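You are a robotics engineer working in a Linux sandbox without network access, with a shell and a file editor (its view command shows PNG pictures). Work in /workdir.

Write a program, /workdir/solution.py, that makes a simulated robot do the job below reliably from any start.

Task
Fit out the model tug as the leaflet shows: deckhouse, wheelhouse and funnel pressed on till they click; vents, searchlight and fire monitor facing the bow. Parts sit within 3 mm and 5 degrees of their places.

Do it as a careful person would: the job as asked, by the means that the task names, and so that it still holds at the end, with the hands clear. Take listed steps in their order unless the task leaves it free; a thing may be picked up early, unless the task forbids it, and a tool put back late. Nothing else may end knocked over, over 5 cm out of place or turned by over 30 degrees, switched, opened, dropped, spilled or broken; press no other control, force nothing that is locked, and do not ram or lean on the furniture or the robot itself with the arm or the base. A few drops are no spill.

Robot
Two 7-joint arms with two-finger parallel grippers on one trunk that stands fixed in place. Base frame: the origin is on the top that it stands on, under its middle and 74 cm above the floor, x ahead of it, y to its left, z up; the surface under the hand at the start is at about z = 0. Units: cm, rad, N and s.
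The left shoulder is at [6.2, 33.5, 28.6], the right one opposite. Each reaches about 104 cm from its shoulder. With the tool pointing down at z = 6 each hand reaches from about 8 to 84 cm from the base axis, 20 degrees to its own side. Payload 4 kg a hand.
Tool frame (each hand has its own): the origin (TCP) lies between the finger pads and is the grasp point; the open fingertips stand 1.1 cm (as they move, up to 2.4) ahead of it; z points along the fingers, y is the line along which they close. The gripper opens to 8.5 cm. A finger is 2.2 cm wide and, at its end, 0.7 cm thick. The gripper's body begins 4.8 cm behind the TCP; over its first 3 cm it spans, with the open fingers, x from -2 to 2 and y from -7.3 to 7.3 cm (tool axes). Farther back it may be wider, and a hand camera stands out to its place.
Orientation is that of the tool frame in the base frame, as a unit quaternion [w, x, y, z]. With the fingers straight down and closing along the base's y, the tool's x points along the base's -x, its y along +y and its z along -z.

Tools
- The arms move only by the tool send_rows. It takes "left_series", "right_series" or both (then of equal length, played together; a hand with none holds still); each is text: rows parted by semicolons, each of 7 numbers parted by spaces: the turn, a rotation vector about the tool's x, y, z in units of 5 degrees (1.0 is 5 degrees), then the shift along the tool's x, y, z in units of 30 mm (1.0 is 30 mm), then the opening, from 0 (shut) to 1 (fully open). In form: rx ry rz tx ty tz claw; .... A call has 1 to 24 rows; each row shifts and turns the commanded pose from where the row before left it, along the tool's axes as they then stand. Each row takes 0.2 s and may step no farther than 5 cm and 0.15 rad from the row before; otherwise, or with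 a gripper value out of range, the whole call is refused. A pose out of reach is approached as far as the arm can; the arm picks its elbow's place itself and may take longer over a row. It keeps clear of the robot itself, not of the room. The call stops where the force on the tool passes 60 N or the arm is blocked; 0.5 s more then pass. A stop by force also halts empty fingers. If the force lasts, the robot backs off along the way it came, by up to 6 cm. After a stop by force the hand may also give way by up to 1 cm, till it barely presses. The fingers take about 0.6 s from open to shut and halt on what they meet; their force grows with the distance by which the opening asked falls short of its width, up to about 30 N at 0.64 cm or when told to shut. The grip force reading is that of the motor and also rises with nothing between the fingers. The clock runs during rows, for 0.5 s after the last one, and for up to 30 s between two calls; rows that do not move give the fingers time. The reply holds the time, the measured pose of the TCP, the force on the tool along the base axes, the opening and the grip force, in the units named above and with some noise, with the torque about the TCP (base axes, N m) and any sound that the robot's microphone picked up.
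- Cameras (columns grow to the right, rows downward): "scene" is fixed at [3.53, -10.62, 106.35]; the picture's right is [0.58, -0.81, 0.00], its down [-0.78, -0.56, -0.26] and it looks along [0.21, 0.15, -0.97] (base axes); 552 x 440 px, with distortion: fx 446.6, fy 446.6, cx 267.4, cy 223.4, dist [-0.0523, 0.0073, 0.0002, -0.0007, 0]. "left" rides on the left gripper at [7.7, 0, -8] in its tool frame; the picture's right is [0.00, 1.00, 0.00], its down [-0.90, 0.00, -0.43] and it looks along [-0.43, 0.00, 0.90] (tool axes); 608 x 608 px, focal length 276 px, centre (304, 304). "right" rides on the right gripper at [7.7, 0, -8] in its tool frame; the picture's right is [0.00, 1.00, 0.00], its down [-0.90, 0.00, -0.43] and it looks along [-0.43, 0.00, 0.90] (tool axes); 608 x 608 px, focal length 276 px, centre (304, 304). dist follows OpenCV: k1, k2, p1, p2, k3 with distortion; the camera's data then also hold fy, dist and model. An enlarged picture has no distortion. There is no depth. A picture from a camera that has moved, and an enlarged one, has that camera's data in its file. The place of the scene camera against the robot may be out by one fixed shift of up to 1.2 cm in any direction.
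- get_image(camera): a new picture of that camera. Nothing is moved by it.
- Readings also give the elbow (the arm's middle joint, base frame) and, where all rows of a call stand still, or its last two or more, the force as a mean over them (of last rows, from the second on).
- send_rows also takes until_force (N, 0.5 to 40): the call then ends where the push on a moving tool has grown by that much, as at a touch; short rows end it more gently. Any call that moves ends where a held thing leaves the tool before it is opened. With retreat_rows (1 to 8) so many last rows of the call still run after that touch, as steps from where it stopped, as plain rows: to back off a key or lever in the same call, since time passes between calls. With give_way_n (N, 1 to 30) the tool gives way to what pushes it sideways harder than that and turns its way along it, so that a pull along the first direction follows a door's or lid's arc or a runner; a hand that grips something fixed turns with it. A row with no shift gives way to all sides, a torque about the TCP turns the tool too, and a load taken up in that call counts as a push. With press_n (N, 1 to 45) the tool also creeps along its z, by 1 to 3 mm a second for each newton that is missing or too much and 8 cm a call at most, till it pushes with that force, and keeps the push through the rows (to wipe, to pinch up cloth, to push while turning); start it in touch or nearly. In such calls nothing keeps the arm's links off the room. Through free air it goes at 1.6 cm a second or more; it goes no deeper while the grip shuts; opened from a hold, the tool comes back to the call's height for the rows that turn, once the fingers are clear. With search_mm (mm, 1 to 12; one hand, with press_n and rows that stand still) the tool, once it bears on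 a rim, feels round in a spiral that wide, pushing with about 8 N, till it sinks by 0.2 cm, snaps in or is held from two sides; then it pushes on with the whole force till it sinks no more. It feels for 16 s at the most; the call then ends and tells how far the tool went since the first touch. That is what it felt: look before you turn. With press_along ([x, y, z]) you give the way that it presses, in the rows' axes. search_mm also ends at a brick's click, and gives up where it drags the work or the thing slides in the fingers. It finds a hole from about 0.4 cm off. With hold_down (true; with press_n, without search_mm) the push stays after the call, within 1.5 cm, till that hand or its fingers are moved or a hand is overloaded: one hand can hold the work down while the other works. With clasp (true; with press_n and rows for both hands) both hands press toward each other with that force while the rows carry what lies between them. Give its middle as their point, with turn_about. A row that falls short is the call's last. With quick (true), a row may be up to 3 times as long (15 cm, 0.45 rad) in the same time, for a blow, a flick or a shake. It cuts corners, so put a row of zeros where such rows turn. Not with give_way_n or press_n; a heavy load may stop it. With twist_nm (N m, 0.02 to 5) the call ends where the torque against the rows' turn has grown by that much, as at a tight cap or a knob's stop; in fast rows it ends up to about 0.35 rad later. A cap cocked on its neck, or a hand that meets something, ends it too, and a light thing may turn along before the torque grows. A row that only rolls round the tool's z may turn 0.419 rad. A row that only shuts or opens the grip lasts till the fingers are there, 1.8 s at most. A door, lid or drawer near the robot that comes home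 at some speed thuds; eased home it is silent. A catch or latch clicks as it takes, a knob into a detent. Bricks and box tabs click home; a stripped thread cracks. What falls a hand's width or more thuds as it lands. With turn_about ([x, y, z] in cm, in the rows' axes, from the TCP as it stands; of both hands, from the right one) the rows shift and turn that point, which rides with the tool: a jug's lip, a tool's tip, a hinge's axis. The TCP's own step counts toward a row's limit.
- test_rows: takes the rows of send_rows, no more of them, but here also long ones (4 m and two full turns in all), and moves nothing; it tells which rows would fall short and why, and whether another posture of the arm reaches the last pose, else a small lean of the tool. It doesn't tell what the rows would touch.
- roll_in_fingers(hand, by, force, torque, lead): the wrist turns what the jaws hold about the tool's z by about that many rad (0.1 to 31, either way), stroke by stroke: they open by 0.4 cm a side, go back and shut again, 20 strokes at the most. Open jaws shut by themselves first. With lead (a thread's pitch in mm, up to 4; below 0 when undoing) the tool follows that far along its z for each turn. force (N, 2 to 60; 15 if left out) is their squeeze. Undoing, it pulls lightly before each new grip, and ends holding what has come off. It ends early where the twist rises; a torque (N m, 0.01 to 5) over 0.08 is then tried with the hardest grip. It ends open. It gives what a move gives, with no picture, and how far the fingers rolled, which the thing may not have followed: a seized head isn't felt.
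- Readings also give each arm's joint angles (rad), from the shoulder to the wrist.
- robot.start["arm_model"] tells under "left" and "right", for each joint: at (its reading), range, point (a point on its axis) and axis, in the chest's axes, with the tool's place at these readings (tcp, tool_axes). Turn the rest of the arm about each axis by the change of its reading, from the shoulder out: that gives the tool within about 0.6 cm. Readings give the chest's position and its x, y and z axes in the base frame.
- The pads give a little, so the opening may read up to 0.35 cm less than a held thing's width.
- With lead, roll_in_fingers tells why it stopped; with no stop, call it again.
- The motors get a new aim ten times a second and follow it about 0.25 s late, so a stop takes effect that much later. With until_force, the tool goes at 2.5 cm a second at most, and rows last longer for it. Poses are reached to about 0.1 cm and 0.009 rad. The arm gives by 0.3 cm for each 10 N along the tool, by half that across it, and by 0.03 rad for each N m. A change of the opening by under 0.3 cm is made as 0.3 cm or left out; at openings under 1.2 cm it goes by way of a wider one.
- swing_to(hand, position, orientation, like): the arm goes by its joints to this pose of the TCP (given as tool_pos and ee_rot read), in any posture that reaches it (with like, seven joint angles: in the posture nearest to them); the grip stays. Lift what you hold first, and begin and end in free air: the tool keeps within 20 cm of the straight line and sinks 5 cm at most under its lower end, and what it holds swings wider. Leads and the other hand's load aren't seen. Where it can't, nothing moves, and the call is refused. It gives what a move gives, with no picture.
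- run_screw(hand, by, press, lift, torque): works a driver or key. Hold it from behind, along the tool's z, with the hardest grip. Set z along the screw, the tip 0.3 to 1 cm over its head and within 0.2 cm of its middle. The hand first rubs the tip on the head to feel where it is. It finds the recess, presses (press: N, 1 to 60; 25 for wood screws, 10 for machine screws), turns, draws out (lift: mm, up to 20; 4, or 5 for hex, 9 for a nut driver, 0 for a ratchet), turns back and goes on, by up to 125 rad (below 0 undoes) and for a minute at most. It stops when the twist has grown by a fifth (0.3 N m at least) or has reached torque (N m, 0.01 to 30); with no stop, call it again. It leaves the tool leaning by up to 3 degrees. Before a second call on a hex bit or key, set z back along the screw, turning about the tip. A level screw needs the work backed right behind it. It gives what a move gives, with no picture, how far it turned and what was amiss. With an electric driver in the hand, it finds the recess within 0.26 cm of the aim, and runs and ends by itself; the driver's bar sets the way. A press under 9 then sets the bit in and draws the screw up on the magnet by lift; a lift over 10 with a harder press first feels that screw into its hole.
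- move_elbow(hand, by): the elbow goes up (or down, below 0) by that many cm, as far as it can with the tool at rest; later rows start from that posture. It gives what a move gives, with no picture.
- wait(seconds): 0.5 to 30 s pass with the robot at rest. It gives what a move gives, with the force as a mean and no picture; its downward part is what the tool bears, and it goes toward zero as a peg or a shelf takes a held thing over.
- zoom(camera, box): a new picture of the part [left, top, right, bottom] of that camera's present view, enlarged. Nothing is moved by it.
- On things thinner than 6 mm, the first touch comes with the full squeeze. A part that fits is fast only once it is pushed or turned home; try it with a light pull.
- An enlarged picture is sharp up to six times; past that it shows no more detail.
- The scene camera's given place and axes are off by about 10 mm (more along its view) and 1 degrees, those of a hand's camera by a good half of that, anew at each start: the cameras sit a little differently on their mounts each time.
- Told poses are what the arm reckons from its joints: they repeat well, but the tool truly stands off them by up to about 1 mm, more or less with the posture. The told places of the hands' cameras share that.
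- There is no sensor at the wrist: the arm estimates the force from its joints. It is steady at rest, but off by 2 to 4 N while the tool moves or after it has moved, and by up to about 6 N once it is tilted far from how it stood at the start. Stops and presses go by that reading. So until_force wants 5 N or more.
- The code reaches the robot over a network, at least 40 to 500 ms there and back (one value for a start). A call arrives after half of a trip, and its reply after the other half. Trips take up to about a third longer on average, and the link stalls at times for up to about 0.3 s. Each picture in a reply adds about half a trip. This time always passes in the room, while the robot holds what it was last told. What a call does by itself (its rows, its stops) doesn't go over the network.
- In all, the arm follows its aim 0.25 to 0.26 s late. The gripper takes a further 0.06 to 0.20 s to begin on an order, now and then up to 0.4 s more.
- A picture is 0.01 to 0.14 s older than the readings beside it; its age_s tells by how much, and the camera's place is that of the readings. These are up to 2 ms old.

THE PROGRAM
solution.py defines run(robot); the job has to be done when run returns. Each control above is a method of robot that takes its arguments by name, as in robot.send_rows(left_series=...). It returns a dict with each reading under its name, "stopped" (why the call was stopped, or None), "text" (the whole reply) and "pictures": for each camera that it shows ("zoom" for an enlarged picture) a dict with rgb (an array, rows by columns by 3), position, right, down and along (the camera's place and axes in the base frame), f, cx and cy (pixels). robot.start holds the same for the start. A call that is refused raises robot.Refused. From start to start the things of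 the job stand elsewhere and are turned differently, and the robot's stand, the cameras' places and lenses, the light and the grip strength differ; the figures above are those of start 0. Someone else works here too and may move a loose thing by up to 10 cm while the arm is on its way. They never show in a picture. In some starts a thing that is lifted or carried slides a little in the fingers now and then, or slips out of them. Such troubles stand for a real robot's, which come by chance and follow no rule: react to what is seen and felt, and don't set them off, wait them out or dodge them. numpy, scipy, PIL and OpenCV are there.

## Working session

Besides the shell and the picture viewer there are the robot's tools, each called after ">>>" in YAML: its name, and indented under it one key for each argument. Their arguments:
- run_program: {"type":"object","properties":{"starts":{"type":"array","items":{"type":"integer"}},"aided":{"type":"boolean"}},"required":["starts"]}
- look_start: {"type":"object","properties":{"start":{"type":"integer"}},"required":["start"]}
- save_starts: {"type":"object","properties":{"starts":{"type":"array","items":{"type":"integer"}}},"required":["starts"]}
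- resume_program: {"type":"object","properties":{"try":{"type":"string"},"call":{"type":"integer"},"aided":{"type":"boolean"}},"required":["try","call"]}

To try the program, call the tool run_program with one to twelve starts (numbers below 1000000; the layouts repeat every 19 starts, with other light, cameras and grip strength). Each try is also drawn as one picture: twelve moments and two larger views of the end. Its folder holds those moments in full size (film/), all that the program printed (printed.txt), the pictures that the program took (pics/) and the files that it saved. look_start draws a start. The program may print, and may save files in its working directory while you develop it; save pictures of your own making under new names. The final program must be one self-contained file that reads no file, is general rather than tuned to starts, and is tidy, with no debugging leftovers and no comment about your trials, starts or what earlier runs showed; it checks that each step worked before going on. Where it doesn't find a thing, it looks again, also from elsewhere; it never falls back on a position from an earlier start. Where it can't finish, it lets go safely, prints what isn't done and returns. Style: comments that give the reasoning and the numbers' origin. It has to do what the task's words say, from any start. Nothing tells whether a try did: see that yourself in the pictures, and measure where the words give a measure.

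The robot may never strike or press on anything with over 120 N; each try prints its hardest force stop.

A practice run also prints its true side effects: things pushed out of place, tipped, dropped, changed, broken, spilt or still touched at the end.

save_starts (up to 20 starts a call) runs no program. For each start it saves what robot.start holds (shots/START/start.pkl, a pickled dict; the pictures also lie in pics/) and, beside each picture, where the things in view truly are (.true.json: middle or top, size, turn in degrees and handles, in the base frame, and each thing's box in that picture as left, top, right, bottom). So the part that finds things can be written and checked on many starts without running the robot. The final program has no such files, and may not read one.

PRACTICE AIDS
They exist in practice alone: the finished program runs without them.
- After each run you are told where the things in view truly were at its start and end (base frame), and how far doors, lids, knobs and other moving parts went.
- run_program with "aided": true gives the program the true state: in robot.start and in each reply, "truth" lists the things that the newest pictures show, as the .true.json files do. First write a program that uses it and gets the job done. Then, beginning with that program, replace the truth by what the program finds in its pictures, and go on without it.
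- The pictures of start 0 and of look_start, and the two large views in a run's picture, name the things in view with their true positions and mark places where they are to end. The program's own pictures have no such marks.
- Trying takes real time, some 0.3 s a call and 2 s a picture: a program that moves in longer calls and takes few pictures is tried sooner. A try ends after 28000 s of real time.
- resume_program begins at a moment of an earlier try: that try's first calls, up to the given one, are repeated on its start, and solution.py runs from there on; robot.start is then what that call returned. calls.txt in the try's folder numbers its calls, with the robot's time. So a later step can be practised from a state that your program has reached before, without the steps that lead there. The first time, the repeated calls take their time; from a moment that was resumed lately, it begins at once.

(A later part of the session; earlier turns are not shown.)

```bash
cd /workdir/dev; cat src/80_job.py
```

```text
# ---------------------------------------------------------------- handling a part

ON_PEG = 0.4  # a part that stays this far over its seat stands on top of a peg: they are 0.6 to 0.85 cm tall
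OVER_PEGS = 1.0


class Transfer:
    """One move: a part is taken, and then fitted or set down."""

    def __init__(self, scout, move):
        self.scout, self.bench, self.move = scout, scout.bench, move
        self.arm, self.part, self.grip = move.arm, move.part, move.grip

    def carry_out(self):
        origin, target = self.part.pose, self.move.target
        seat = inv(self.bench.hull.pose) @ target
        try:
            origin = self.take()
            if self.move.final and norm((origin - target)[:3, 3]) < 0.25 and origin[2, 2] > 0.999:
                self.turn_on_peg(seat)
                return
            self.go_to(shift(LIFT * Z) @ origin, 5)
            self.check_grip(self.look())
            if self.move.final:
                self.fit_on(seat)
            else:
                self.set_down(origin)
        except Exception:
            self.part.failures.append(origin @ self.move.grip.tool)
            if self.holds():
                self.put_back(origin)
            raise

    def take(self):
        """Close the fingers on the part, after a last look. Gives the pose in which it lay."""
        arm, part, grip = self.arm, self.part, self.grip
        back = standoff(part, grip)
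        ready = backed(part.pose @ grip.tool, back)
        wide, narrow = (round(min(grip.width + spare, FULLY_OPEN), 1) for spare in (3, self.move.spare))
        arm.opening = wide if gap(gripper(wide), ready, self.bench.things(part)) > 0.3 else narrow  # wide fingers hide less
        self.scout.travel(arm, ready)
        view = arm.look(part.surroundings(0.5))
        self.bench.stage([view], part)
        pose = settle_level(part.shape, [view], part.pose, 0.2, 1.5 * DEG, [0.35, 0.2, 0.1])
        evidence = support(part.shape, [view], pose)
        if evidence.shown < 0.3:
            pose = part.pose
        elif evidence.outline < 0.4:  # colours do not tell here, in the hand's shadow
            raise Setback(f"the {part.name} does not lie as it did")
        part.pose, tool = pose, pose @ grip.tool
        arm.opening = narrow
        arm.go([backed(tool, back - 0.5)], rest=2)
        if arm.go([backed(tool, 0.3)], 2.5, until_force=8):
            arm.go([tool], 2.5, 1, until_force=8)
        if arm.distance(tool) < 0.25:
            arm.trim(tool, 0.07)
            arm.grip(0)
        if abs(arm.width - grip.width) > 0.4:
            self.let_go(self.move.spare)
            raise Setback(f"the fingers did not get hold of the {part.name}")
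        # The closing fingers centre the part; across them it stays where it was.
        self.grip = grip._replace(tool=grip.tool @ shift((inv(tool) @ arm.pose)[:3, 3] * (1, 0, 1)))
        return pose

    def holds(self):
        return self.arm.opening == 0 and self.arm.width > 0.12

    def carried(self):
        return self.arm.pose @ inv(self.grip.tool)

    def check_hold(self):
        if not self.holds():
            self.part.lose(self.arm.pose[:3, 3])
            raise Setback(f"the {self.part.name} slipped out of the fingers")

    def go_to(self, pose, speed):
        """Move the part straight to a pose."""
        done = self.arm.go([pose @ self.grip.tool], speed, 1)
        self.check_hold()
        if not done:
            raise Setback(f"the {self.part.name} was stopped on its way")

    def carry_to(self, pose, floor):
        """Move the part over everything to a pose."""
        ways = routes(self.arm, self.arm.pose, pose @ self.grip.tool, self.bench.skyline(floor, self.part),
                      load_points(self.part, self.grip))
        try:
            if not self.arm.follow(ways, 14):
                raise Setback(f"the {self.arm.side} arm finds no way with the {self.part.name}")
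        finally:
            self.check_hold()

    def look(self, *more_points):
        """A view of the part in the fingers, and of the 2 cm below it into which it may have slid."""
        self.part.pose = self.carried()
        points = self.part.surroundings(0.5)
        return self.arm.look(np.vstack([points, points - 2 * Z, *more_points]))

    def check_grip(self, view):
        """See whether the part has slid between the pads, and if so where it is now.

        One view tells little about distance. So a small shift is taken for an error of the grip,
        which is sideways, and a larger one for a slide, which goes down unless the view is against that.
        """
        part, tool = self.part, view.hand[1]
        self.bench.stage([view], part)
        expected, pinch = tool @ inv(self.grip.tool), apply(tool, (fingertip(self.grip.width) - 0.6) * Z)
        across = tool[:3, 1]
        ways = np.array([unit(np.cross(across, Z)), across, -Z])

        def slid(x):  # sideways, across the pads, down, pitch between the pads, and roll about its own axis
            return shift(x[:3] @ ways) @ about(pinch, turn(across * x[3])) @ expected @ turn(Z * x[4])

        def best_fit(starts, spread):
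            fits = [start + fit([(part.shape, view)], lambda x: [inv(view.camera) @ slid(start + x)], spread, [0.3, 0.2, 0.1, 0.06])
                    for start in starts]
            return max(((support(part.shape, [view], slid(x)).outline, tuple(x)) for x in fits))

        still, sliding = np.zeros((1, 5)), [0.01, 0.05, 0.4, 6 * DEG, 8 * DEG if part.rolls else 1e-4]
        outline, x = best_fit(still, [0.1, 0.1, 1e-3, 1e-4, 1e-4])
        shifted = abs(x[0]) > 0.12
        if shifted or outline < max(0.62, best_fit(still, sliding)[0] - 0.12):
            rolls = (0, -0.35, 0.35) if part.rolls else [0]
            found = best_fit(grid([0], [0], (0, 0.4, 0.8), (0, -0.2, 0.2), rolls), sliding)
            if found[0] < 0.62:
                starts = grid((0, -0.5, 0.5), [0], np.arange(0, 2.6, 0.5), (0, -0.25, 0.25), [0])
                found = max(found, best_fit(starts, [0.2, *sliding[1:]]))
            if found[0] > outline + (-0.06 if shifted and found[1][2] > 0.1 else 0.1):
                print(f"The {part.name} has slid in the fingers.")
                outline, x = found
        if outline < 0.36:
            raise Setback(f"the {part.name} is not in the fingers as it should be")
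        part.pose, self.grip = slid(x), self.grip._replace(tool=inv(slid(x)) @ tool)

    def let_go(self, spare):
        self.arm.grip(max(self.grip.width, self.arm.width * self.holds()) + spare)
        self.arm.go([backed(self.arm.pose, standoff(self.part, self.grip))], 4)

    def lay(self, target):
        """Lower the part until it touches, and leave it there."""
        for force in (5, 8):  # an early stop may be no more than an error of the force
            if (self.carried() - target)[2, 3] > 0.3:
                self.arm.go([shift(height * Z) @ target @ self.grip.tool for height in (1, -0.4)], 1, until_force=force)
        self.let_go(SET_FREE)
        self.part.pose = target

    def set_down(self, origin):
        """Leave the part as planned or, if it has slid too far for that, on the side on which it lay."""
        ups = self.move.target[2, :3], origin[2, :3]
        first = leaving_place(self.bench, self.move._replace(grip=self.grip), ups)
        self.carry_to(shift(2 * Z) @ first, LIFT)
        self.check_grip(self.look())
        target = leaving_place(self.bench, self.move._replace(grip=self.grip, target=first), ups)
        if unlikeness(first, target) > 0.3:
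            self.carry_to(shift(2 * Z) @ target, LIFT)
        self.lay(target)

    def put_back(self, origin):
        """Leave the part where it came from, or failing that on whatever is beneath it."""
        try:
            self.go_to(shift(LIFT * Z) @ self.carried(), 5)
            self.carry_to(shift(LIFT * Z) @ origin, LIFT)
            self.lay(origin)
        finally:
            if self.holds():
                self.lay(shift(-self.carried()[2, 3] * Z) @ self.carried())

    def take_aim(self, seat):
        """Look at the part and its seat together, so that the camera's errors cancel. Gives the seat's pose."""
        bench = self.bench
        target = bench.hull.pose @ seat
        view = self.look(apply(target, self.part.shape.corners), target[:3, 3] + box(3.5, 3.5, 0))
        self.check_grip(view)
        if not self.scout.see_ship([view], target[:3, 3]):
            raise ShipMoved("the ship is not where it was")
        return bench.hull.pose @ seat

    def fit_on(self, seat):
        arm, part, bench = self.arm, self.part, self.bench
        floor, clicks = bench.ship_top() + 1, arm.clicks
        hover = shift((floor - seat[2, 3]) * Z)  # over all of the ship, in case that has been moved
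        for _ in range(2):
            self.carry_to(hover @ bench.hull.pose @ seat, floor)
            target = self.take_aim(seat)
            self.go_to(shift(self.leeway(target) + (OVER_PEGS + 0.3) * Z) @ target, 4)
            target = self.take_aim(seat)
            if self.thread(target):
                break
            self.go_to(shift((floor - self.carried()[2, 3]) * Z) @ self.carried(), 4)
        else:
            raise ShipMoved(f"the {part.name} does not find its pegs")
        if part.clicks:
            self.press_till_click(clicks)
        self.leave_aboard(seat)
        if part.clicks and arm.clicks == clicks:  # the pads slid along it: push on its top instead
            arm.grip(0)
            clear = arm.pose
            arm.go([target @ self.grip.tool], 1.5, until_force=6)
            self.press_till_click(clicks)
            arm.go([clear], 4)
        if part.clicks and arm.clicks == clicks:
            part.flaw = "was not heard to click"

    def turn_on_peg(self, seat):
        """A part that sits on its peg but faces the wrong way need not come off."""
        spin = turn_between(self.part.pose, self.move.target)[2]
        self.arm.go([about(self.part.pose[:3, 3], turn(Z * spin)) @ self.arm.pose], 4, 1)
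        self.leave_aboard(seat)

    def leave_aboard(self, seat):
        part = self.part
        part.pose, part.aboard = self.bench.hull.pose @ seat, seat
        opened = gripper(round(self.grip.width + LET_GO, 1))
        cramped = gap(opened, part.pose @ self.grip.tool, self.bench.things(part)) < 0
        self.let_go(0.75 * LET_GO if cramped else LET_GO)

    def leeway(self, target):
        """The step aside that keeps part and hand farthest from their neighbours on the way down to the pegs."""
        others, hand = self.bench.things(self.part), gripper(round(self.grip.width, 1))
        if gap(hand, target @ self.grip.tool, others) < 0:
            raise Setback(f"the fingers are in the way of the {self.part.name} as they hold it now")

        def room(aside):
            pose = shift(aside + 1.5 * Z) @ target
            return gap(hand, pose @ self.grip.tool, others, gap(self.part.body, pose, others, 0.4))

        return max(0.25 * grid((0, -1, 1), (0, -1, 1), [0]) @ target[:3, :3].T, key=room)

    def thread(self, target):
        """Lower the part onto its pegs. Tells whether it went on."""
        arm, home = self.arm, target @ self.grip.tool
        arm.trim(shift(OVER_PEGS * Z) @ home, 0.04)
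        arm.go([shift(-0.3 * Z) @ home], 0.6, until_force=6)
        self.check_hold()
        arm.press_down(10, 5)  # the pegs' cones draw it in
        if (arm.pose - home)[2, 3] > ON_PEG:
            arm.press_down(10, 2, search_mm=3)
        self.check_hold()
        return (arm.pose - home)[2, 3] < ON_PEG

    def press_till_click(self, clicks):
        """Push fits take up to 24 N, and the force is told to within 6 N."""
        for force in (30, 40):
            if self.arm.clicks == clicks:
                self.arm.press_down(force, 10)


# ---------------------------------------------------------------- the job

MOST_TURN = 3 * DEG  # of the 5 degrees allowed: two views tell a turn to within 2
MOST_MOVES = 16  # for one part: four at the most if all goes well
MOST_ROUNDS = 4  # of setting parts right, since that may in turn disturb a neighbour


def inspect(scout, part):
    """Look at a fitted part. One that is not well within 3 mm and 5 degrees of its place counts as loose again."""
    views, bench = scout.visit_ship(part), scout.bench
    seated = bench.hull.pose @ part.aboard

    def settled(spin):
        return settle(part.shape, views, seated @ turn(Z * spin), [0.1, 0.1, 0.3, DEG, DEG, 6 * DEG], [0.4, 0.2, 0.1, 0.06])

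    bench.stage(views, part)
    spins = np.arange(0, 2 * np.pi / len(part.seats), 20 * DEG) if part.rolls else [0]  # on one peg it may face any way
    pose = settled(turn_between(seated, likeliest(part.shape, views, map(settled, spins))[0])[2])
    off, turned_by = apply(pose, part.shape.centre) - part.centre, turn_between(seated, pose)
    if len(part.seats) > 2:  # round
        turned_by[2] = 0
    if not convincing(support(part.shape, views, pose), 0.4) or norm(off - 0.1 * Z) > 0.25 or norm(turned_by) > MOST_TURN:
        if part.clicks:  # a pull on it would lift the ship
            part.flaw = "does not sit right"
        else:
            print(f"The {part.name} needs setting right.")
            part.pose, part.aboard = pose, None


def next_move(scout, part):
    """A move that brings a part on, by either arm; else one that gets it away from its neighbours."""
    bench = scout.bench
    scout.locate(part)
    for other in bench.parts:
        if other.pose is None:
            scout.locate(other)
    for arm in sorted(scout.arms, key=lambda arm: norm(arm.shoulder - part.centre)):
        if move := plan(bench, scout.use(arm), part):
            return move
    gaps = {other: norm(other.centre - part.centre) - other.shape.radius - part.shape.radius
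            for other in bench.loose() if other is not part}
    for other in sorted((other for other in gaps if gaps[other] < 5), key=gaps.get) + [part]:
        scout.locate(other)
        if move := plan_aside(bench, scout.active, other, [other.pose[2, :3]]):
            return move
    raise Setback(f"there is no way to take the {part.name}")


def persist(robot, done, step, tries):
    """Repeat a step until it is done."""
    for _ in range(tries):
        if not done():
            try:
                step()
            except (Setback, robot.Refused) as setback:
                print(f"Setback: {setback}.")
    if not done():
        raise Setback("too many tries")


def fit_out(robot, scout):
    def advance():
        try:
            Transfer(scout, next_move(scout, part)).carry_out()
        except ShipMoved:
            scout.find_ship()
            raise
        if part.aboard is not None:
            inspect(scout, part)

    scout.unfold()
    for arm in scout.arms:
        persist(robot, lambda: arm in scout.calibrated, lambda: scout.get_bearings(arm), 3)
    parts = scout.bench.parts
    for _ in range(MOST_ROUNDS):
        for part in parts:
            persist(robot, lambda: part.aboard is not None, advance, MOST_MOVES)
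        # What only stands on its pegs may have been brushed since. The parts on the roof vouch for that.
        for part in parts:
            if not part.clicks and part.name != "roof":
                inspect(scout, part)
        if scout.bench.fitted() == parts:
            return


def run(robot):
    scout = Scout(robot)
    try:
        fit_out(robot, scout)
    except Exception as error:  # whatever it was, the part in hand has been put down
        print(f"Stopped: {error}.")
    try:
        scout.use(None)
    except (Setback, robot.Refused) as setback:
        print(f"The hand is not parked: {setback}.")
    undone = [f"the {part.name} {part.flaw or 'is not in its place'}" for part in scout.bench.parts
              if part.flaw or part.aboard is None]
    print(f"Not done: {'; '.join(undone)}." if undone else "The tug is fitted out.")
```

```bash
cd /workdir/dev; cat src/60_plan.py
```

```text
# ---------------------------------------------------------------- choosing a grip and a way

Grip = namedtuple("Grip", "cost tool width")  # tool: the tool's pose in the part's frame
Stance = namedtuple("Stance", "cost up most_drop")  # up: the part's direction that points up as it is let go
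Move = namedtuple("Move", "arm part grip spare target final")  # spare: how much wider than the part the fingers come
SLIGHT, LET_GO, SET_FREE = 0.2, 0.6, 1.6  # how much the fingers open to leave a part: at the least, aboard, and on the table
LIFT = 3.5  # straight up, off any peg or edge, before a part is carried away
EMPTY_FLOOR = 13  # an empty hand travels above the tallest part, wherever that may stand
MOST_LEAN = 58 * DEG  # from upright; beyond that the hand's body comes near the table
LEAST_ROOM = 0.06  # between the fingers and a neighbour: the vents leave little more
LEAST_DROOP = 0.12  # an upright hand at the table has 0.2 at the least
FLIPS = (np.eye(4), turn(Z * np.pi))  # a grip is the same with the hand turned round


def lean(tool):
    return float(np.arccos(np.clip(-tool[2, 2], -1, 1)))


def heading(tool):
    """Where the camera's side of the hand points, once the hand is set upright."""
    x = (tip_onto(tool[:3, 2], -Z) @ tool)[:3, 0]
    return np.arctan2(x[1], x[0])


def unlikeness(first, second):
    """How far apart two poses are: 1 is some 30 degrees or 5 cm."""
    return norm((first - second) * (1.4, 1.4, 1.4, 0.2))


def upright_tool(position, way):
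    return shift(position) @ turn(Z * (way + np.pi)) @ DOWN


def backed(tool, distance):
    return tool @ shift(-distance * Z)


def standoff(part, grip):
    """How far the tool has to back off until its fingertips are clear of the part."""
    return fingertip(grip.width) - apply(inv(grip.tool), part.shape.corners)[:, 2].min() + 1.0


def routes(arm, start, end, skyline, points):
    """Ways from pose to pose that keep some points of the tool frame above the skyline.

    They go round the arm's foot. The first turns the hand the way that its last joint allows, the second the other way.
    """
    (r0, a0), (r1, a1) = ((np.hypot(x, y), np.arctan2(y, x)) for x, y, _ in (pose[:3, 3] - arm.shoulder for pose in (start, end)))
    first = heading(start)
    spin = wrapped(heading(end) - a1) - wrapped(first - a0) + a1 - a0
    # Where the way bulges out under the shelf, it keeps the wrist below that.
    ceiling = 26 if max(r0, r1) * np.cos(np.clip(0, *sorted((a0, a1)))) > 29 else 99
    for spin in (spin, spin - np.copysign(2 * np.pi, spin)):
        count = int(max(norm(end[:3, 3] - start[:3, 3]) / 3, abs(spin) / 0.25, angle(start[:3, 2], end[:3, 2]) / 0.1)) + 2
        poses = []
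        for share in np.linspace(0, 1, count):
            radius, around = r0 + share * (r1 - r0), a0 + share * (a1 - a0)
            blend = start + share * (end - start)
            position = (*(arm.shoulder[:2] + radius * np.array([np.cos(around), np.sin(around)])), min(blend[2, 3], ceiling))
            poses.append(shift(position) @ tip_onto(-Z, unit(blend[:3, 2])) @ upright_tool(0, first + share * spin))
        clouds = [apply(pose, points) for pose in poses]
        lifts = np.array([max((skyline[Bench.cells(cloud)] - cloud[:, 2]).max(), 0) for cloud in clouds])
        lifts = np.maximum(lifts, [next((lift for lift in range(0, 12, 2) if arm.droop(shift(lift * Z) @ pose) > 0.3), 12)
                                   for pose in poses])
        # It is up one step early, and climbs by no more than 3 cm a step.
        apart = np.abs(np.subtract.outer(np.arange(count), np.arange(count)))
        lifts = (lifts - 3 * np.maximum(apart - 1, 0)).max(1)
        poses = [shift(lift * Z) @ pose for lift, pose in zip(lifts, poses)]
        if lifts.max() < 30 and all(arm.has_room(pose) for pose in poses[1:]):
            yield poses + [end]


def clearance(part, grip, up):
    """How far the hand stays over what a part lies on, when that direction of the part points up."""
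    return (apply(grip.tool, gripper(round(grip.width, 1)).corners) @ up).min() - (part.shape.corners @ up).min()


def shortfall(part, grip, up):
    """From what height a part has to drop, because a fingertip would meet the floor before it does."""
    return max(0.12 - clearance(part, grip, up), 0)


def fitting_grips(part):
    """The grips by which a part can be put on its seat."""
    for axis, height, reach, cost in part.holds:
        for pitch in DEG * np.arange(-32, 33, 8):
            pinch = frame(np.cross(axis, -Z), axis, -Z, height * Z) @ turn(Y * pitch)
            x, y, z = apply(inv(pinch), part.body.cloud).T
            for depth, aside in grid(np.linspace(reach, 0.3, 2 + int(reach / 0.6)), (0, -0.4, 0.4, -0.8, 0.8)):
                held = y[(abs(x - aside) < PAD_HALF_WIDTH) & (z < depth) & (z > depth - PAD_LENGTH)]
                width = np.ptp(held)
                tool = pinch @ shift((aside, held.min() + width / 2, depth - fingertip(width)))
                for flip in FLIPS:
                    yield Grip(cost + 0.5 * abs(pitch) + 1 - depth / reach + abs(aside), tool @ flip, width)


def any_grips(part, closings):
    """The grips, closing along one of some directions, at which the pads meet a part squarely at opposite places."""
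    every = len(part.body.skin) // 3000 + 1
    skin, normals, up = part.body.skin[::every], part.body.skin_normals[::every], part.pose[2, :3]
    for closing in (closing for closing in closings if abs(closing @ up) < 0.75):
        level, facing = unit(np.cross(up, closing)), normals @ closing
        for pitch in DEG * np.arange(-56, 57, 8):
            pinch = frame(level, closing, np.cross(level, closing), skin.mean(0)) @ turn(Y * pitch)
            x, y, z = (points := apply(inv(pinch), skin)).T
            asides = np.linspace(x.min() - 0.6, x.max() + 0.6, 13)
            for aside, depth in grid(asides, np.linspace(z.min() + 0.4, z.max() + 0.3, 6 + int(np.ptp(z)))):
                inset = np.minimum(PAD_HALF_WIDTH - abs(x - aside), depth - z)
                between_pads = (inset > -0.08) & (z > depth - PAD_LENGTH)
                if not between_pads.any():
                    continue
                low, high = y[between_pads].min(), y[between_pads].max()
                sides = [between_pads & (inset > 0.15) & side
                         for side in ((y < low + 0.08) & (facing < -0.85), (y > high - 0.08) & (facing > 0.85))]
                if not (sides[0].any() and sides[1].any() and 0.45 < high - low < 7):
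                    continue
                tool = pinch @ shift((aside, (low + high) / 2, depth - fingertip(high - low)))
                first, second = (points[side][::side.sum() // 40 + 1, ::2] for side in sides)
                skew = cdist(first, second).min() / (high - low)
                if skew < 0.3:
                    # Best are deep grips on faces that lie flat against the pads, near the part's middle.
                    cost = sum(5 * (1 - abs(facing[side]).max()) + max(0.7 - inset[side].max(), 0) for side in sides)
                    cost += 3 * skew + 0.2 * norm(first.mean(0)) + 0.3 / (high - low)
                    for flip in FLIPS:
                        yield Grip(cost, tool @ flip, high - low)


def square_closings(part):
    """The part's own axes; and, since a round one may lie on any side, the level direction across it."""
    up = part.pose[2, :3]
    return [X, Y, Z] + ([unit(np.cross(Z, up))] if part.rolls and abs(up[2]) < 0.9 else [])


def oblique_closings(part):
    return [apply(turn(Z * way) @ turn(Y * slope), X) @ part.pose[:3, :3]
            for way, slope in DEG * grid(range(0, 180, 15), (0, -18, 18))]


def elbow_room(part, grip, pose, spare, others):
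    """How near, up to 0.6 cm, the hand comes to other things as it takes or leaves a part there.

    It comes from above and goes that way, and a mast's yard may reach over it.
    """
    tool, shut, opened = pose @ grip.tool, gripper(round(grip.width, 1)), gripper(round(grip.width + spare, 1))
    stages = [(opened, backed(tool, back)) for back in (0, 1, 2.2)]
    for hand, low in ((shut, tool), (opened, backed(tool, standoff(part, grip)))):
        stages += [(hand, shift(lift * Z) @ low) for lift in (0, 1.5, 3.5, 5.5)]
    least = gap(hand_body(), tool, others, 1.25) - 0.65  # behind the fingers the hand's shape is known less well
    for hand, where in stages:
        if least > LEAST_ROOM:
            least = gap(hand, where, others, least)
    return least


def tightness(part, grip, pose, spare, others):
    """A cost for taking or leaving a part there; None if the hand would brush other things or the part itself."""
    room = elbow_room(part, grip, pose, spare, others)
    tool, opened, itself = pose @ grip.tool, gripper(round(grip.width + spare, 1)), [Thing(part.name, part.body, pose)]
    if (room <= LEAST_ROOM or gap(hand_body(), tool, itself) < 0.7
            or any(gap(opened, backed(tool, back), itself, 0.1) < 0.04 for back in (0, 1, 2.2))):
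        return None
    return 0.12 / room - 0.2


def has_way_out(arm, part, grip, pose):
    """Whether the arm has room to hold a part there, to lift it, and to back off from it."""
    tool = pose @ grip.tool
    poses = (tool, backed(tool, standoff(part, grip)), shift(LIFT * Z) @ tool)
    return all(map(arm.has_room, poses)) and min(map(arm.droop, poses)) > LEAST_DROOP


def pickup(bench, arm, part, grip):
    """A cost for taking a part by a grip, and the spare opening that there is room for; None if it cannot be done."""
    if has_way_out(arm, part, grip, part.pose):
        for spare, extra in ((1.5, 0), (0.9, 0.4), (0.5, 1.2)):
            cost = tightness(part, grip, part.pose, spare, bench.things(part))
            if cost is not None:
                return cost + extra, spare
    return None


def release(move, others):
    """A cost for leaving a part at its target; None if it cannot be done. On a seat, a slight opening has to do if need be."""
    for spare, extra in ((LET_GO, 0), (SLIGHT, 1)) if move.final else ((SET_FREE, 0),):
        cost = tightness(move.part, move.grip, move.target, spare, others)
        if cost is not None:
            return (cost + extra) * move.final
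    return None


def snags(part, grip, up, drop):
    """Whether a part that drops out of the fingers lands on one of them, and is thrown over."""
    fingers = gripper(round(grip.width + 0.4, 1), whole=False)
    return drop > 0.15 and fingers.distance(apply(inv(grip.tool), part.body.cloud - drop * up), 0.1).min() < 0


def load_points(part, grip):
    return np.vstack([gripper(round(grip.width, 1)).cloud, apply(inv(grip.tool), part.shape.cloud[::5])])


def can_do(bench, move):
    """Whether the arm gets to the part and from there to the target, by the robot's own judgement."""
    arm, part, grip = move.arm, move.part, move.grip
    take, leave = part.pose @ grip.tool, move.target @ grip.tool
    back = standoff(part, grip)
    for there in routes(arm, arm.pose, backed(take, back), bench.skyline(EMPTY_FLOOR), gripper(FULLY_OPEN).cloud):
        if arm.reaches(thinned(there) + [take]):
            skyline = bench.skyline(bench.ship_top() + 1 if move.final else LIFT, part)
            return any(arm.reaches(thinned(there) + [take] + thinned(onward) + [backed(leave, back)])
                       for onward in routes(arm, take, leave, skyline, load_points(part, grip)))
    return False


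def usable(part, grips, stances, most_lean):
    """Pair grips with stances. Gives, cheapest first, rows of cost, grip, the direction to point up, and the drop."""
    rows = []
    for grip in grips:
        taking = lean(tool := part.pose @ grip.tool)
        if taking < MOST_LEAN and clearance(part, grip, part.pose[2, :3]) > 0.08:
            # Grips like one that failed come later.
            failures = sum(1.5 * np.exp(-unlikeness(tool, failed) ** 2) for failed in part.failures)
            for cost, up, most_drop in stances:
                leaving, drop = angle(-grip.tool[:3, 2], up), shortfall(part, grip, up)
                if leaving < most_lean and drop <= most_drop:
                    rows.append((grip.cost + cost + failures + taking ** 2 + 2 * leaving ** 2 + 4 * drop, grip, up, drop))
    return sorted(rows, key=lambda row: row[0])


def best_move(bench, arm, part, rows, targets, final=False, wanted=lambda target: True):
    """The cheapest move by one of the usable rows to one of the targets(up, drop), each a cost and a pose.

    The tests take time, so each is made only when a move has come to be the cheapest without it.
    """
    others, tried, number, asked = bench.things(part), Counter(), itertools.count(), 0
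    queue = [(cost + arm.strain(part.pose @ grip.tool), next(number), "take", (grip, up, drop))
             for cost, grip, up, drop in rows if arm.has_room(part.pose @ grip.tool)]
    heapq.heapify(queue)
    while queue and asked < 30:
        cost, _, test, item = heapq.heappop(queue)
        if test == "take":
            grip, up, drop = item
            kind = grip.tool[:3, :3].tobytes() + up.tobytes()
            fresh = final or tried[kind] < 1 and len(tried) < 12
            if fresh and not snags(part, grip, up, drop) and (taken := pickup(bench, arm, part, grip)):
                tried[kind] += 1
                for extra, target in targets(up, drop):
                    if has_way_out(arm, part, grip, target):
                        heapq.heappush(queue, (cost + taken[0] + extra + arm.strain(target @ grip.tool), next(number), "leave",
                                               Move(arm, part, grip, taken[1], target, final)))
        elif test == "leave":
            if (extra := release(item, others)) is not None:
                heapq.heappush(queue, (cost + extra, next(number), "reach", item))
        elif wanted(item.target):
            if can_do(bench, item):
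                return item
            asked += 1
    return None


def set_downs(part, spots):
    """Targets for best_move: the part at each of some spots, turned every way."""
    def targets(up, drop):
        turns = headings(12) @ tip_onto(up, Z)[:3, :3]
        return [(0.15 * rank, pose) for rank, spot in enumerate(spots) for pose in resting(part.shape, turns, spot, [spot[2] + drop])]
    return targets


def standing_up(part):
    """The stances in which a part ends on its foot. A squat one need not be upright: it topples there by itself."""
    up, corners = part.pose[2, :3], part.shape.corners
    shorts, most_drops = [10, 20, 28, 42], (0.9, 0.9)
    if part.rolls:  # on its round foot it bounces over easily, so it stays 10 degrees short of tipping, and barely drops
        tipping = np.arctan2(corners[corners[:, 2] < 0.01, 0].max(), part.shape.skin[:, 2].mean())
        shorts, most_drops = [15] * int(tipping > 25 * DEG), (0.5, 0.1)
    return [Stance(0, Z, most_drops[0])] + [
        Stance(8 * short, apply(turn(short * unit(np.cross(Z, up))), Z), most_drops[1])
        for short in DEG * np.array(shorts) if 60 * DEG < angle(up, Z) < 125 * DEG]


def plan(bench, arm, part):
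    """The next move for a part: to its seat; else to stand it up; else to where, or onto a side from which, it can be stood up."""
    seats = [(0, bench.hull.pose @ seat) for seat in part.seats]
    grips = sorted(fitting_grips(part), key=lambda grip: grip.cost)
    if all(tightness(part, grip, seats[0][1], SLIGHT, bench.things(part)) is None for grip in grips):
        grips = any_grips(part, square_closings(part) + oblique_closings(part)[::3])  # later parts crowd the seat
    rows = usable(part, grips, [Stance(0, Z, 0)], part.most_lean)
    move = best_move(bench, arm, part, rows, lambda up, drop: seats, final=True)
    if move:
        return move
    rightings = usable(part, any_grips(part, square_closings(part)), standing_up(part), MOST_LEAN)
    move = best_move(bench, arm, part, rightings, set_downs(part, bench.free_spots(arm, part)))
    if move:
        return move
    kinds = {}  # for each way that the hand can point, a grip that would do if the part lay free
    for _, grip, _, _ in rightings[:200]:
        if grip.tool[:3, :3].tobytes() not in kinds and tightness(part, grip, part.pose, 1.5, []) is not None:
            kinds[grip.tool[:3, :3].tobytes()] = grip

    def can_be_righted(pose):
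        return any(has_way_out(arm, part, grip, pose) and arm.strain(pose @ grip.tool) < 0.8
                   and tightness(part, grip, pose, 1.5, bench.things(part)) is not None for grip in kinds.values())

    if kinds or part.pose[2, 2] > 0.5:
        return plan_aside(bench, arm, part, [part.pose[2, :3]], lambda pose: not kinds or pose[2, 2] > 0.85 or can_be_righted(pose))
    return plan_aside(bench, arm, part, [side for side in (X, Y, -X, -Y) if side @ part.pose[2, :3] < 0.95])


def plan_aside(bench, arm, part, ups, wanted=lambda target: True):
    """A move that takes a part to where there is room: upright, or else with one of some directions up."""
    for closings in (square_closings(part), oblique_closings(part)):
        rows = usable(part, any_grips(part, closings), standing_up(part)[:1] + [Stance(1, up, 0.7) for up in ups], MOST_LEAN)
        move = best_move(bench, arm, part, rows, set_downs(part, bench.free_spots(arm, part)), wanted=wanted)
        if move:
            return move
    return None


def leaving_place(bench, move, ups):
    """Where to set a part down as the fingers hold it by now: as near to the move's target as the hand has room."""
    arm, part, grip = move.arm, move.part, move.grip
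    targets = set_downs(part, bench.free_spots(arm, part))
    for up in (up for up in ups if angle(-grip.tool[:3, 2], up) < MOST_LEAN + 5 * DEG):
        poses = [pose for _, pose in targets(up, shortfall(part, grip, up))]
        for pose in sorted(poses, key=lambda pose: unlikeness(pose, move.target) + arm.strain(pose @ grip.tool)):
            if has_way_out(arm, part, grip, pose) and elbow_room(part, grip, pose, SET_FREE, bench.things(part)) > LEAST_ROOM:
                return pose
    raise Setback(f"there is no room to leave the {part.name}")
```

>>> run_program:
  starts: [266,272,275,276,279,293]
  aided: true

```text
start 266: the program ran to its end; ended at 1043 s after 1006 calls; force stops 0; side effects: none; picture: runs/025_start266/film.png
truly, at the start (base frame, cm): tug hull on its plinth middle [22.8, 0.5, 3.8], turned 6.0 degrees; wheelhouse roof middle [36.4, -39.3, 1.8], turned 180.0 degrees; red fire monitor middle [37.8, -20.0, 2.2], turned 83.0 degrees; yellow mast middle [31.9, -19.3, 5.0], turned 76.0 degrees; cowl vent middle [28.5, 36.7, 2.5], turned -46.0 degrees; cowl vent middle [18.9, 31.2, 2.5], turned -27.0 degrees; blue towing winch middle [33.2, 12.4, 1.2], turned -101.0 degrees; orange lifeboat middle [39.6, 15.7, 1.5], turned 13.0 degrees; flagstaff middle [23.6, 21.1, 3.6], turned -90.0 degrees; white deckhouse middle [37.7, 27.9, 2.5], turned 77.0 degrees; brown wheelhouse middle [26.3, -36.3, 2.4], turned -136.0 degrees; yellow funnel middle [22.1, 25.6, 3.2], turned -102.0 degrees; tug leaflet middle [57.4, -6.0, 13.3], turned -92.0 degrees; deckhouse board middle [29.8, 27.0, 0.8], turned -90.0 degrees; wheelhouse board middle [29.8, -30.0, 0.8], turned -90.0 degrees; orange t-shirt middle [53.0, 52.3,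 3.9], its own corners (two of the hem, then the upper outer ends) [[55.4, 46.2, 0.5], [50.7, 51.3, 0.5], [54.0, 63.1, 0.5], [56.8, 54.7, 0.5]], the middle of its top edge [55.2, 53.9, 8.0], 17% lying open
truly, at the end (base frame, cm): tug hull on its plinth middle [22.8, 0.5, 3.8], turned 6.0 degrees; wheelhouse roof middle [36.5, -39.3, 1.8], turned 179.0 degrees; brass searchlight middle [18.3, -19.1, 1.2], turned 98.0 degrees; red fire monitor middle [40.0, -14.2, 0.4], turned 176.0 degrees; yellow mast middle [31.9, -19.3, 5.0], turned 76.0 degrees; cowl vent middle [28.5, 36.7, 2.5], turned -46.0 degrees; cowl vent middle [18.9, 31.2, 2.5], turned -27.0 degrees; green anchor windlass middle [15.8, -24.0, 0.9], turned 14.0 degrees; blue towing winch middle [33.2, 12.4, 1.2], turned -101.0 degrees; orange lifeboat middle [39.6, 15.7, 1.5], turned 13.0 degrees; flagstaff middle [31.3, 31.1, 3.6], turned 109.0 degrees; white deckhouse middle [37.7, 27.9, 2.5], turned 77.0 degrees; brown wheelhouse middle [26.4, -36.3, 2.4], turned -136.0 degrees; yellow funnel middle [22.1, 25.6, 3.2], turned -102.0 degrees; blue t-shirt middle [30.9, 55.1, 3.9], its own corners (two of the hem, then the upper outer ends) [[22.8, 55.6, 0.6], [30.4, 57.4, 0.5], [32.5, 45.3, 0.5], [24.8, 62.4, 0.7]], the middle of its top edge [40.1, 49.9, 0.6], 17% lying open; wheelhouse board middle [29.9, -30.0, 0.8], turned -90.0 degrees
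agstaff: (8,8) (48,47 s0 d0.48) UP
agstaff: (0,0) (48,47 s0 d0.48) UP
monitor: (0,0) (48,28 s15 d0.00) (0,0) (57,22 s15 d0.02) [get hold of the fire monitor] (57,21 s15 d0.00) [get hold of the fire monitor] (56,18 s15 d0.00)
monitor: (32,57 s0 d0.03) [r slipped out of the fingers] (16,54) (0,0) (16,58 s15 d0.00) (0,0) (48,28 s15 d0.00)
Stopped: end.
1644s real, cpu 132, 290 MB, elbow -46, wrist 0

start 272: the program ran to its end; ended at 673 s after 723 calls; force stops 0; side effects: none; picture: runs/025_start272/film.png
truly, at the start (base frame, cm): tug hull on its plinth middle [24.9, 1.1, 3.8], turned 27.0 degrees; wheelhouse roof middle [43.0, -40.7, 1.6], turned 162.0 degrees; brass searchlight middle [38.7, -32.8, 2.1], turned -73.0 degrees; red fire monitor middle [42.8, -29.3, 2.2], turned 90.0 degrees; yellow mast middle [29.7, -38.5, 5.9], turned 157.0 degrees; cowl vent middle [36.0, 23.9, 2.5], turned 25.0 degrees; cowl vent middle [29.4, 17.0, 2.5], turned 102.0 degrees; green anchor windlass middle [34.3, -40.8, 1.6], turned -19.0 degrees; blue towing winch middle [24.4, 29.9, 2.3], turned 167.0 degrees; orange lifeboat middle [25.8, 22.9, 2.0], turned 0.0 degrees; flagstaff middle [29.3, 20.8, 3.6], turned -86.0 degrees; white deckhouse middle [42.0, 27.6, 2.5], turned -86.0 degrees; brown wheelhouse middle [27.2, -25.4, 2.4], turned -88.0 degrees; yellow funnel middle [25.4, 35.6, 3.2], turned -83.0 degrees; tug leaflet middle [61.3, 0.8, 13.3], turned -90.0 degrees; wheelhouse board middle [34.8, -30.0, 0.8], turned -90.0 degrees
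truly, at the end (base frame, cm): tug hull on its plinth middle [24.9, 1.1, 3.8], turned 27.0 degrees; wheelhouse roof middle [43.0, -40.7, 1.6], turned 162.0 degrees; brass searchlight middle [38.7, -32.8, 2.1], turned -73.0 degrees; red fire monitor middle [38.1, -23.1, 1.5], turned -60.0 degrees; yellow mast middle [29.7, -38.5, 5.9], turned 157.0 degrees; cowl vent middle [36.0, 23.9, 2.5], turned 25.0 degrees; cowl vent middle [29.4, 17.0, 2.5], turned 102.0 degrees; green anchor windlass middle [34.3, -40.8, 1.6], turned -19.0 degrees; blue towing winch middle [24.4, 29.9, 2.3], turned 167.0 degrees; orange lifeboat middle [25.8, 22.9, 2.0], turned 0.0 degrees; flagstaff middle [31.1, 25.0, 3.6], turned 150.0 degrees; white deckhouse middle [42.0, 27.6, 2.5], turned -86.0 degrees; brown wheelhouse middle [27.2, -25.4, 2.4], turned -88.0 degrees; yellow funnel middle [25.5, 35.6, 3.2], turned -83.0 degrees; blue t-shirt middle [35.9, 55.1, 3.9], its own corners (two of the hem, then the upper outer ends) [[27.8, 55.6, 0.6], [35.4, 57.4, 0.5], [37.5, 45.3, 0.5], [29.8, 62.4, 0.7]], the middle of its top edge [45.1, 49.9, 0.6], 17% lying open; wheelhouse board middle [34.8, -30.0, 0.8], turned -90.0 degrees
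agstaff: (0,0) (0,0) (56,39 s0 d0.24) UP
agstaff: (0,0) (56,40 s0 d0.25) [ot get hold of the flagstaff] (48,48 s0 d0.50) UP
monitor: final?
monitor: final?
monitor: final?
monitor: final?
monitor: final?
monitor: final?
monitor: final?
Stopped: end.
1110s real, cpu 112, 293 MB, elbow -42, wrist 0

start 275: the program ran to its end; ended at 1143 s after 985 calls; force stops 0; side effects: none; picture: runs/025_start275/film.png
truly, at the start (base frame, cm): tug hull on its plinth middle [29.6, -5.0, 3.8], turned 145.0 degrees; wheelhouse roof middle [26.9, -29.2, 1.8], turned -171.0 degrees; brass searchlight middle [30.2, -39.7, 2.1], turned -67.0 degrees; red fire monitor middle [44.7, -32.7, 2.2], turned 107.0 degrees; yellow mast middle [40.1, -33.9, 5.9], turned -32.0 degrees; cowl vent middle [36.4, 29.0, 2.5], turned -177.0 degrees; cowl vent middle [23.4, 26.4, 2.5], turned -153.0 degrees; green anchor windlass middle [30.3, -35.1, 1.9], turned 26.0 degrees; blue towing winch middle [23.8, 17.2, 2.3], turned 56.0 degrees; orange lifeboat middle [29.6, 32.9, 2.0], turned -152.0 degrees; flagstaff middle [28.3, 20.7, 3.6], turned -88.0 degrees; white deckhouse middle [41.2, 17.3, 2.5], turned -85.0 degrees; brown wheelhouse middle [38.3, -40.2, 2.4], turned 101.0 degrees; yellow funnel middle [43.0, 30.9, 3.2], turned 39.0 degrees; tug leaflet middle [61.5, 5.4, 13.3], turned -91.0 degrees; wheelhouse board middle [34.8, -31.5, 0.8], turned -89.0 degrees
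truly, at the end (base frame, cm): tug hull on its plinth middle [29.6, -5.0, 3.8], turned 145.0 degrees; wheelhouse roof middle [26.9, -29.3, 1.8], turned -171.0 degrees; brass searchlight middle [30.2, -39.7, 2.1], turned -67.0 degrees; red fire monitor middle [43.8, -24.0, 1.3], turned -78.0 degrees; yellow mast middle [40.1, -33.9, 5.9], turned -32.0 degrees; cowl vent middle [36.4, 29.0, 2.5], turned -177.0 degrees; cowl vent middle [23.4, 26.4, 2.5], turned -153.0 degrees; green anchor windlass middle [30.3, -35.1, 1.9], turned 26.0 degrees; blue towing winch middle [23.8, 17.2, 2.3], turned 56.0 degrees; orange lifeboat middle [29.6, 32.9, 2.0], turned -152.0 degrees; flagstaff middle [29.9, 24.1, 3.6], turned -150.0 degrees; white deckhouse middle [41.2, 17.3, 2.5], turned -85.0 degrees; brown wheelhouse middle [38.3, -40.2, 2.4], turned 101.0 degrees; yellow funnel middle [43.0, 30.9, 3.2], turned 39.0 degrees; blue t-shirt middle [35.9, 55.1, 3.9], its own corners (two of the hem, then the upper outer ends) [[27.8, 55.6, 0.6], [35.4, 57.4, 0.5], [37.5, 45.3, 0.5], [29.8, 62.4, 0.7]], the middle of its top edge [45.1, 49.9, 0.6], 17% lying open; wheelhouse board middle [34.8, -31.5, 0.8], turned -89.0 degrees
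agstaff: (0,0) (0,0) [ room to leave the flagstaff] (48,47 s0 d0.49) UP
agstaff: (0,0) [ room to leave the flagstaff] (8,8) (48,48 s0 d0.49) UP
monitor: (40,24 s0 d-0.00) UP
monitor: [the fire monitor is not in the fingers as it should be]
monitor: [the fire monitor is not in the fingers as it should be]
monitor: (56,22 s15 d0.04) (0,0) (48,28 s15 d-0.00) (0,0) (48,30 s15 d0.07) (0,0)
Stopped: end.
1753s real, cpu 144, 294 MB, elbow -50, wrist 0

start 276: the program ran to its end; ended at 836 s after 759 calls; force stops 0; side effects: none; picture: runs/025_start276/film.png
truly, at the start (base frame, cm): tug hull on its plinth middle [29.1, 8.5, 3.8], turned 72.0 degrees; wheelhouse roof middle [40.5, -28.9, 1.8], turned -49.0 degrees; brass searchlight middle [33.1, -28.9, 2.1], turned -154.0 degrees; red fire monitor middle [25.8, -23.2, 2.2], turned 173.0 degrees; yellow mast middle [29.2, -29.6, 5.9], turned 152.0 degrees; cowl vent middle [29.8, 34.3, 2.5], turned 85.0 degrees; cowl vent middle [26.2, 28.0, 2.5], turned 25.0 degrees; green anchor windlass middle [23.3, -17.2, 1.9], turned 170.0 degrees; blue towing winch middle [23.5, 45.0, 2.3], turned -76.0 degrees; orange lifeboat middle [20.5, 36.8, 2.0], turned -127.0 degrees; flagstaff middle [21.0, 31.5, 3.6], turned -93.0 degrees; white deckhouse middle [38.1, 35.0, 2.5], turned -6.0 degrees; brown wheelhouse middle [41.7, -21.1, 2.1], turned 87.0 degrees; yellow funnel middle [35.8, 46.2, 3.2], turned 70.0 degrees; tug leaflet middle [56.8, 5.0, 13.3], turned -91.0 degrees; wheelhouse board middle [29.8, -20.0, 0.8], turned -90.0 degrees
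truly, at the end (base frame, cm): tug hull on its plinth middle [29.1, 8.5, 3.8], turned 72.0 degrees; wheelhouse roof middle [40.5, -28.9, 1.8], turned -49.0 degrees; brass searchlight middle [33.1, -28.9, 2.1], turned -154.0 degrees; red fire monitor middle [33.0, -18.0, 1.5], turned 90.0 degrees; yellow mast middle [29.2, -29.6, 5.9], turned 152.0 degrees; cowl vent middle [29.8, 34.3, 2.5], turned 85.0 degrees; cowl vent middle [26.2, 28.0, 2.5], turned 25.0 degrees; green anchor windlass middle [23.3, -17.2, 1.9], turned 170.0 degrees; blue towing winch middle [23.5, 45.0, 2.3], turned -76.0 degrees; orange lifeboat middle [20.5, 36.8, 2.0], turned -127.0 degrees; flagstaff middle [42.0, 24.1, 2.7], turned 2.0 degrees; white deckhouse middle [38.1, 35.0, 2.5], turned -6.0 degrees; brown wheelhouse middle [41.7, -21.1, 2.1], turned 87.0 degrees; yellow funnel middle [35.8, 46.2, 3.2], turned 70.0 degrees; deckhouse board middle [27.6, 37.1, 0.8], turned -93.0 degrees; wheelhouse board middle [29.8, -20.0, 0.8], turned -90.0 degrees
agstaff: (1,1) (0,0) (48,47 s0 d0.49) UP
agstaff: (4,4) (56,40 s0 d0.24) [ot get hold of the flagstaff] (56,39 s0 d0.22) UP
monitor: final?
monitor: final?
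monitor: final?
monitor: final?
monitor: final?
monitor: final?
monitor: final?
Stopped: end.
1286s real, cpu 116, 289 MB, elbow -36, wrist 0

start 279: the program ran to its end; ended at 1359 s after 962 calls; force stops 0; side effects: none; picture: runs/025_start279/film.png
truly, at the start (base frame, cm): tug hull on its plinth middle [25.3, 12.5, 3.8], turned 158.0 degrees; wheelhouse roof middle [39.2, -28.1, 1.8], turned 2.0 degrees; brass searchlight middle [29.6, -15.8, 2.1], turned -27.0 degrees; red fire monitor middle [33.6, -30.7, 1.3], turned -176.0 degrees; yellow mast middle [24.0, -29.4, 5.9], turned -168.0 degrees; cowl vent middle [29.5, 40.7, 2.5], turned 25.0 degrees; cowl vent middle [20.0, 26.2, 1.6], turned 110.0 degrees; green anchor windlass middle [19.2, -16.7, 1.9], turned 10.0 degrees; blue towing winch middle [28.5, 45.9, 2.3], turned 81.0 degrees; orange lifeboat middle [35.1, 29.9, 2.0], turned 76.0 degrees; flagstaff middle [23.6, 31.1, 3.6], turned -90.0 degrees; white deckhouse middle [39.2, 39.8, 2.5], turned -171.0 degrees; brown wheelhouse middle [37.1, -16.8, 2.4], turned 11.0 degrees; yellow funnel middle [34.7, 46.4, 3.2], turned -92.0 degrees; tug leaflet middle [55.8, 4.4, 13.3], turned -92.0 degrees; wheelhouse board middle [29.8, -20.0, 0.8], turned -90.0 degrees
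truly, at the end (base frame, cm): tug hull on its plinth middle [25.3, 12.5, 3.8], turned 158.0 degrees; wheelhouse roof middle [39.2, -28.1, 1.8], turned 2.0 degrees; brass searchlight middle [29.6, -15.8, 2.1], turned -27.0 degrees; red fire monitor middle [29.9, -37.3, 0.8], turned 118.0 degrees; yellow mast middle [24.0, -29.4, 5.9], turned -168.0 degrees; cowl vent middle [29.5, 40.7, 2.5], turned 25.0 degrees; cowl vent middle [20.0, 26.2, 1.6], turned 110.0 degrees; green anchor windlass middle [19.2, -16.7, 1.9], turned 10.0 degrees; blue towing winch middle [28.5, 45.9, 2.3], turned 81.0 degrees; orange lifeboat middle [35.1, 29.9, 2.0], turned 76.0 degrees; flagstaff middle [39.2, 21.1, 2.7], turned -42.0 degrees; white deckhouse middle [39.2, 39.8, 2.5], turned -171.0 degrees; brown wheelhouse middle [37.1, -16.8, 2.4], turned 11.0 degrees; yellow funnel middle [34.7, 46.4, 3.2], turned -92.0 degrees; deckhouse board middle [29.8, 37.0, 0.8], turned -90.0 degrees; wheelhouse board middle [29.8, -20.0, 0.8], turned -90.0 degrees
agstaff: (2,2) (56,39 s0 d0.24) UP
agstaff: (0,0) (56,40 s0 d0.25) UP
monitor: (0,0) (48,29 s15 d0.05) [r slipped out of the fingers] (56,22 s15 d0.02) (0,0) (0,0) [om to leave the fire monitor] [the right hand was stopped on its way]
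monitor: [the right hand was stopped on its way]
monitor: [the right hand was stopped on its way]
monitor: [the right hand was stopped on its way]
monitor: (0,0) (48,29 s15 d0.01) (0,0) (48,30 s15 d0.05) (0,0) (56,24 s15 d0.00)
Stopped: end.
1848s real, cpu 120, 290 MB, elbow -55, wrist 0

start 293: the program ran to its end; ended at 1180 s after 795 calls; force stops 0; side effects: none; picture: runs/025_start293/film.png
truly, at the start (base frame, cm): tug hull on its plinth middle [29.0, 2.1, 3.8], turned -179.0 degrees; wheelhouse roof middle [46.4, -27.6, 1.7], turned 52.0 degrees; brass searchlight middle [38.9, -32.3, 2.1], turned 12.0 degrees; red fire monitor middle [21.6, -20.2, 0.4], turned -87.0 degrees; yellow mast middle [34.3, -21.2, 5.9], turned -75.0 degrees; cowl vent middle [37.1, 36.1, 2.5], turned -23.0 degrees; cowl vent middle [42.5, 20.3, 0.6], turned 15.0 degrees; green anchor windlass middle [34.5, -33.2, 1.9], turned 27.0 degrees; blue towing winch middle [22.9, 26.1, 2.0], turned 94.0 degrees; orange lifeboat middle [24.3, 40.5, 2.0], turned 109.0 degrees; flagstaff middle [28.6, 26.1, 3.6], turned -90.0 degrees; white deckhouse middle [46.0, 30.4, 2.5], turned 17.0 degrees; brown wheelhouse middle [42.4, -17.1, 2.4], turned 51.0 degrees; yellow funnel middle [25.0, 33.0, 3.2], turned -130.0 degrees; tug leaflet middle [59.9, -0.4, 13.3], turned -86.0 degrees; deckhouse board middle [34.8, 32.0, 0.8], turned -90.0 degrees
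truly, at the end (base frame, cm): tug hull on its plinth middle [29.0, 2.1, 3.8], turned -179.0 degrees; wheelhouse roof middle [46.4, -27.6, 1.7], turned 52.0 degrees; brass searchlight middle [38.9, -32.3, 2.1], turned 12.0 degrees; red fire monitor middle [21.6, -20.2, 0.4], turned -87.0 degrees; yellow mast middle [34.3, -21.2, 5.9], turned -75.0 degrees; cowl vent middle [37.0, 36.1, 2.5], turned -23.0 degrees; cowl vent middle [30.2, 17.0, 0.6], turned -8.0 degrees; green anchor windlass middle [34.5, -33.2, 1.9], turned 27.0 degrees; blue towing winch middle [22.9, 26.1, 2.0], turned 94.0 degrees; orange lifeboat middle [24.3, 40.5, 2.0], turned 109.0 degrees; flagstaff middle [34.5, 20.1, 0.9], turned -50.0 degrees; white deckhouse middle [46.0, 30.4, 2.5], turned 17.0 degrees; brown wheelhouse middle [42.4, -17.1, 2.4], turned 51.0 degrees; yellow funnel middle [25.0, 33.0, 3.2], turned -130.0 degrees; deckhouse board middle [34.8, 32.0, 0.8], turned -90.0 degrees; wheelhouse board middle [34.8, -25.0, 0.8], turned -90.0 degrees
agstaff: (0,0) (48,47 s0 d0.48) [f slipped out of the fingers] (24,24) (56,40 s0 d0.00) UP
agstaff: (161,0) (165,8) (164,8) (163,8) (163,8) (164,8)
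Stopped: end.
2121s real, cpu 678, 295 MB, elbow -37, wrist 0
```

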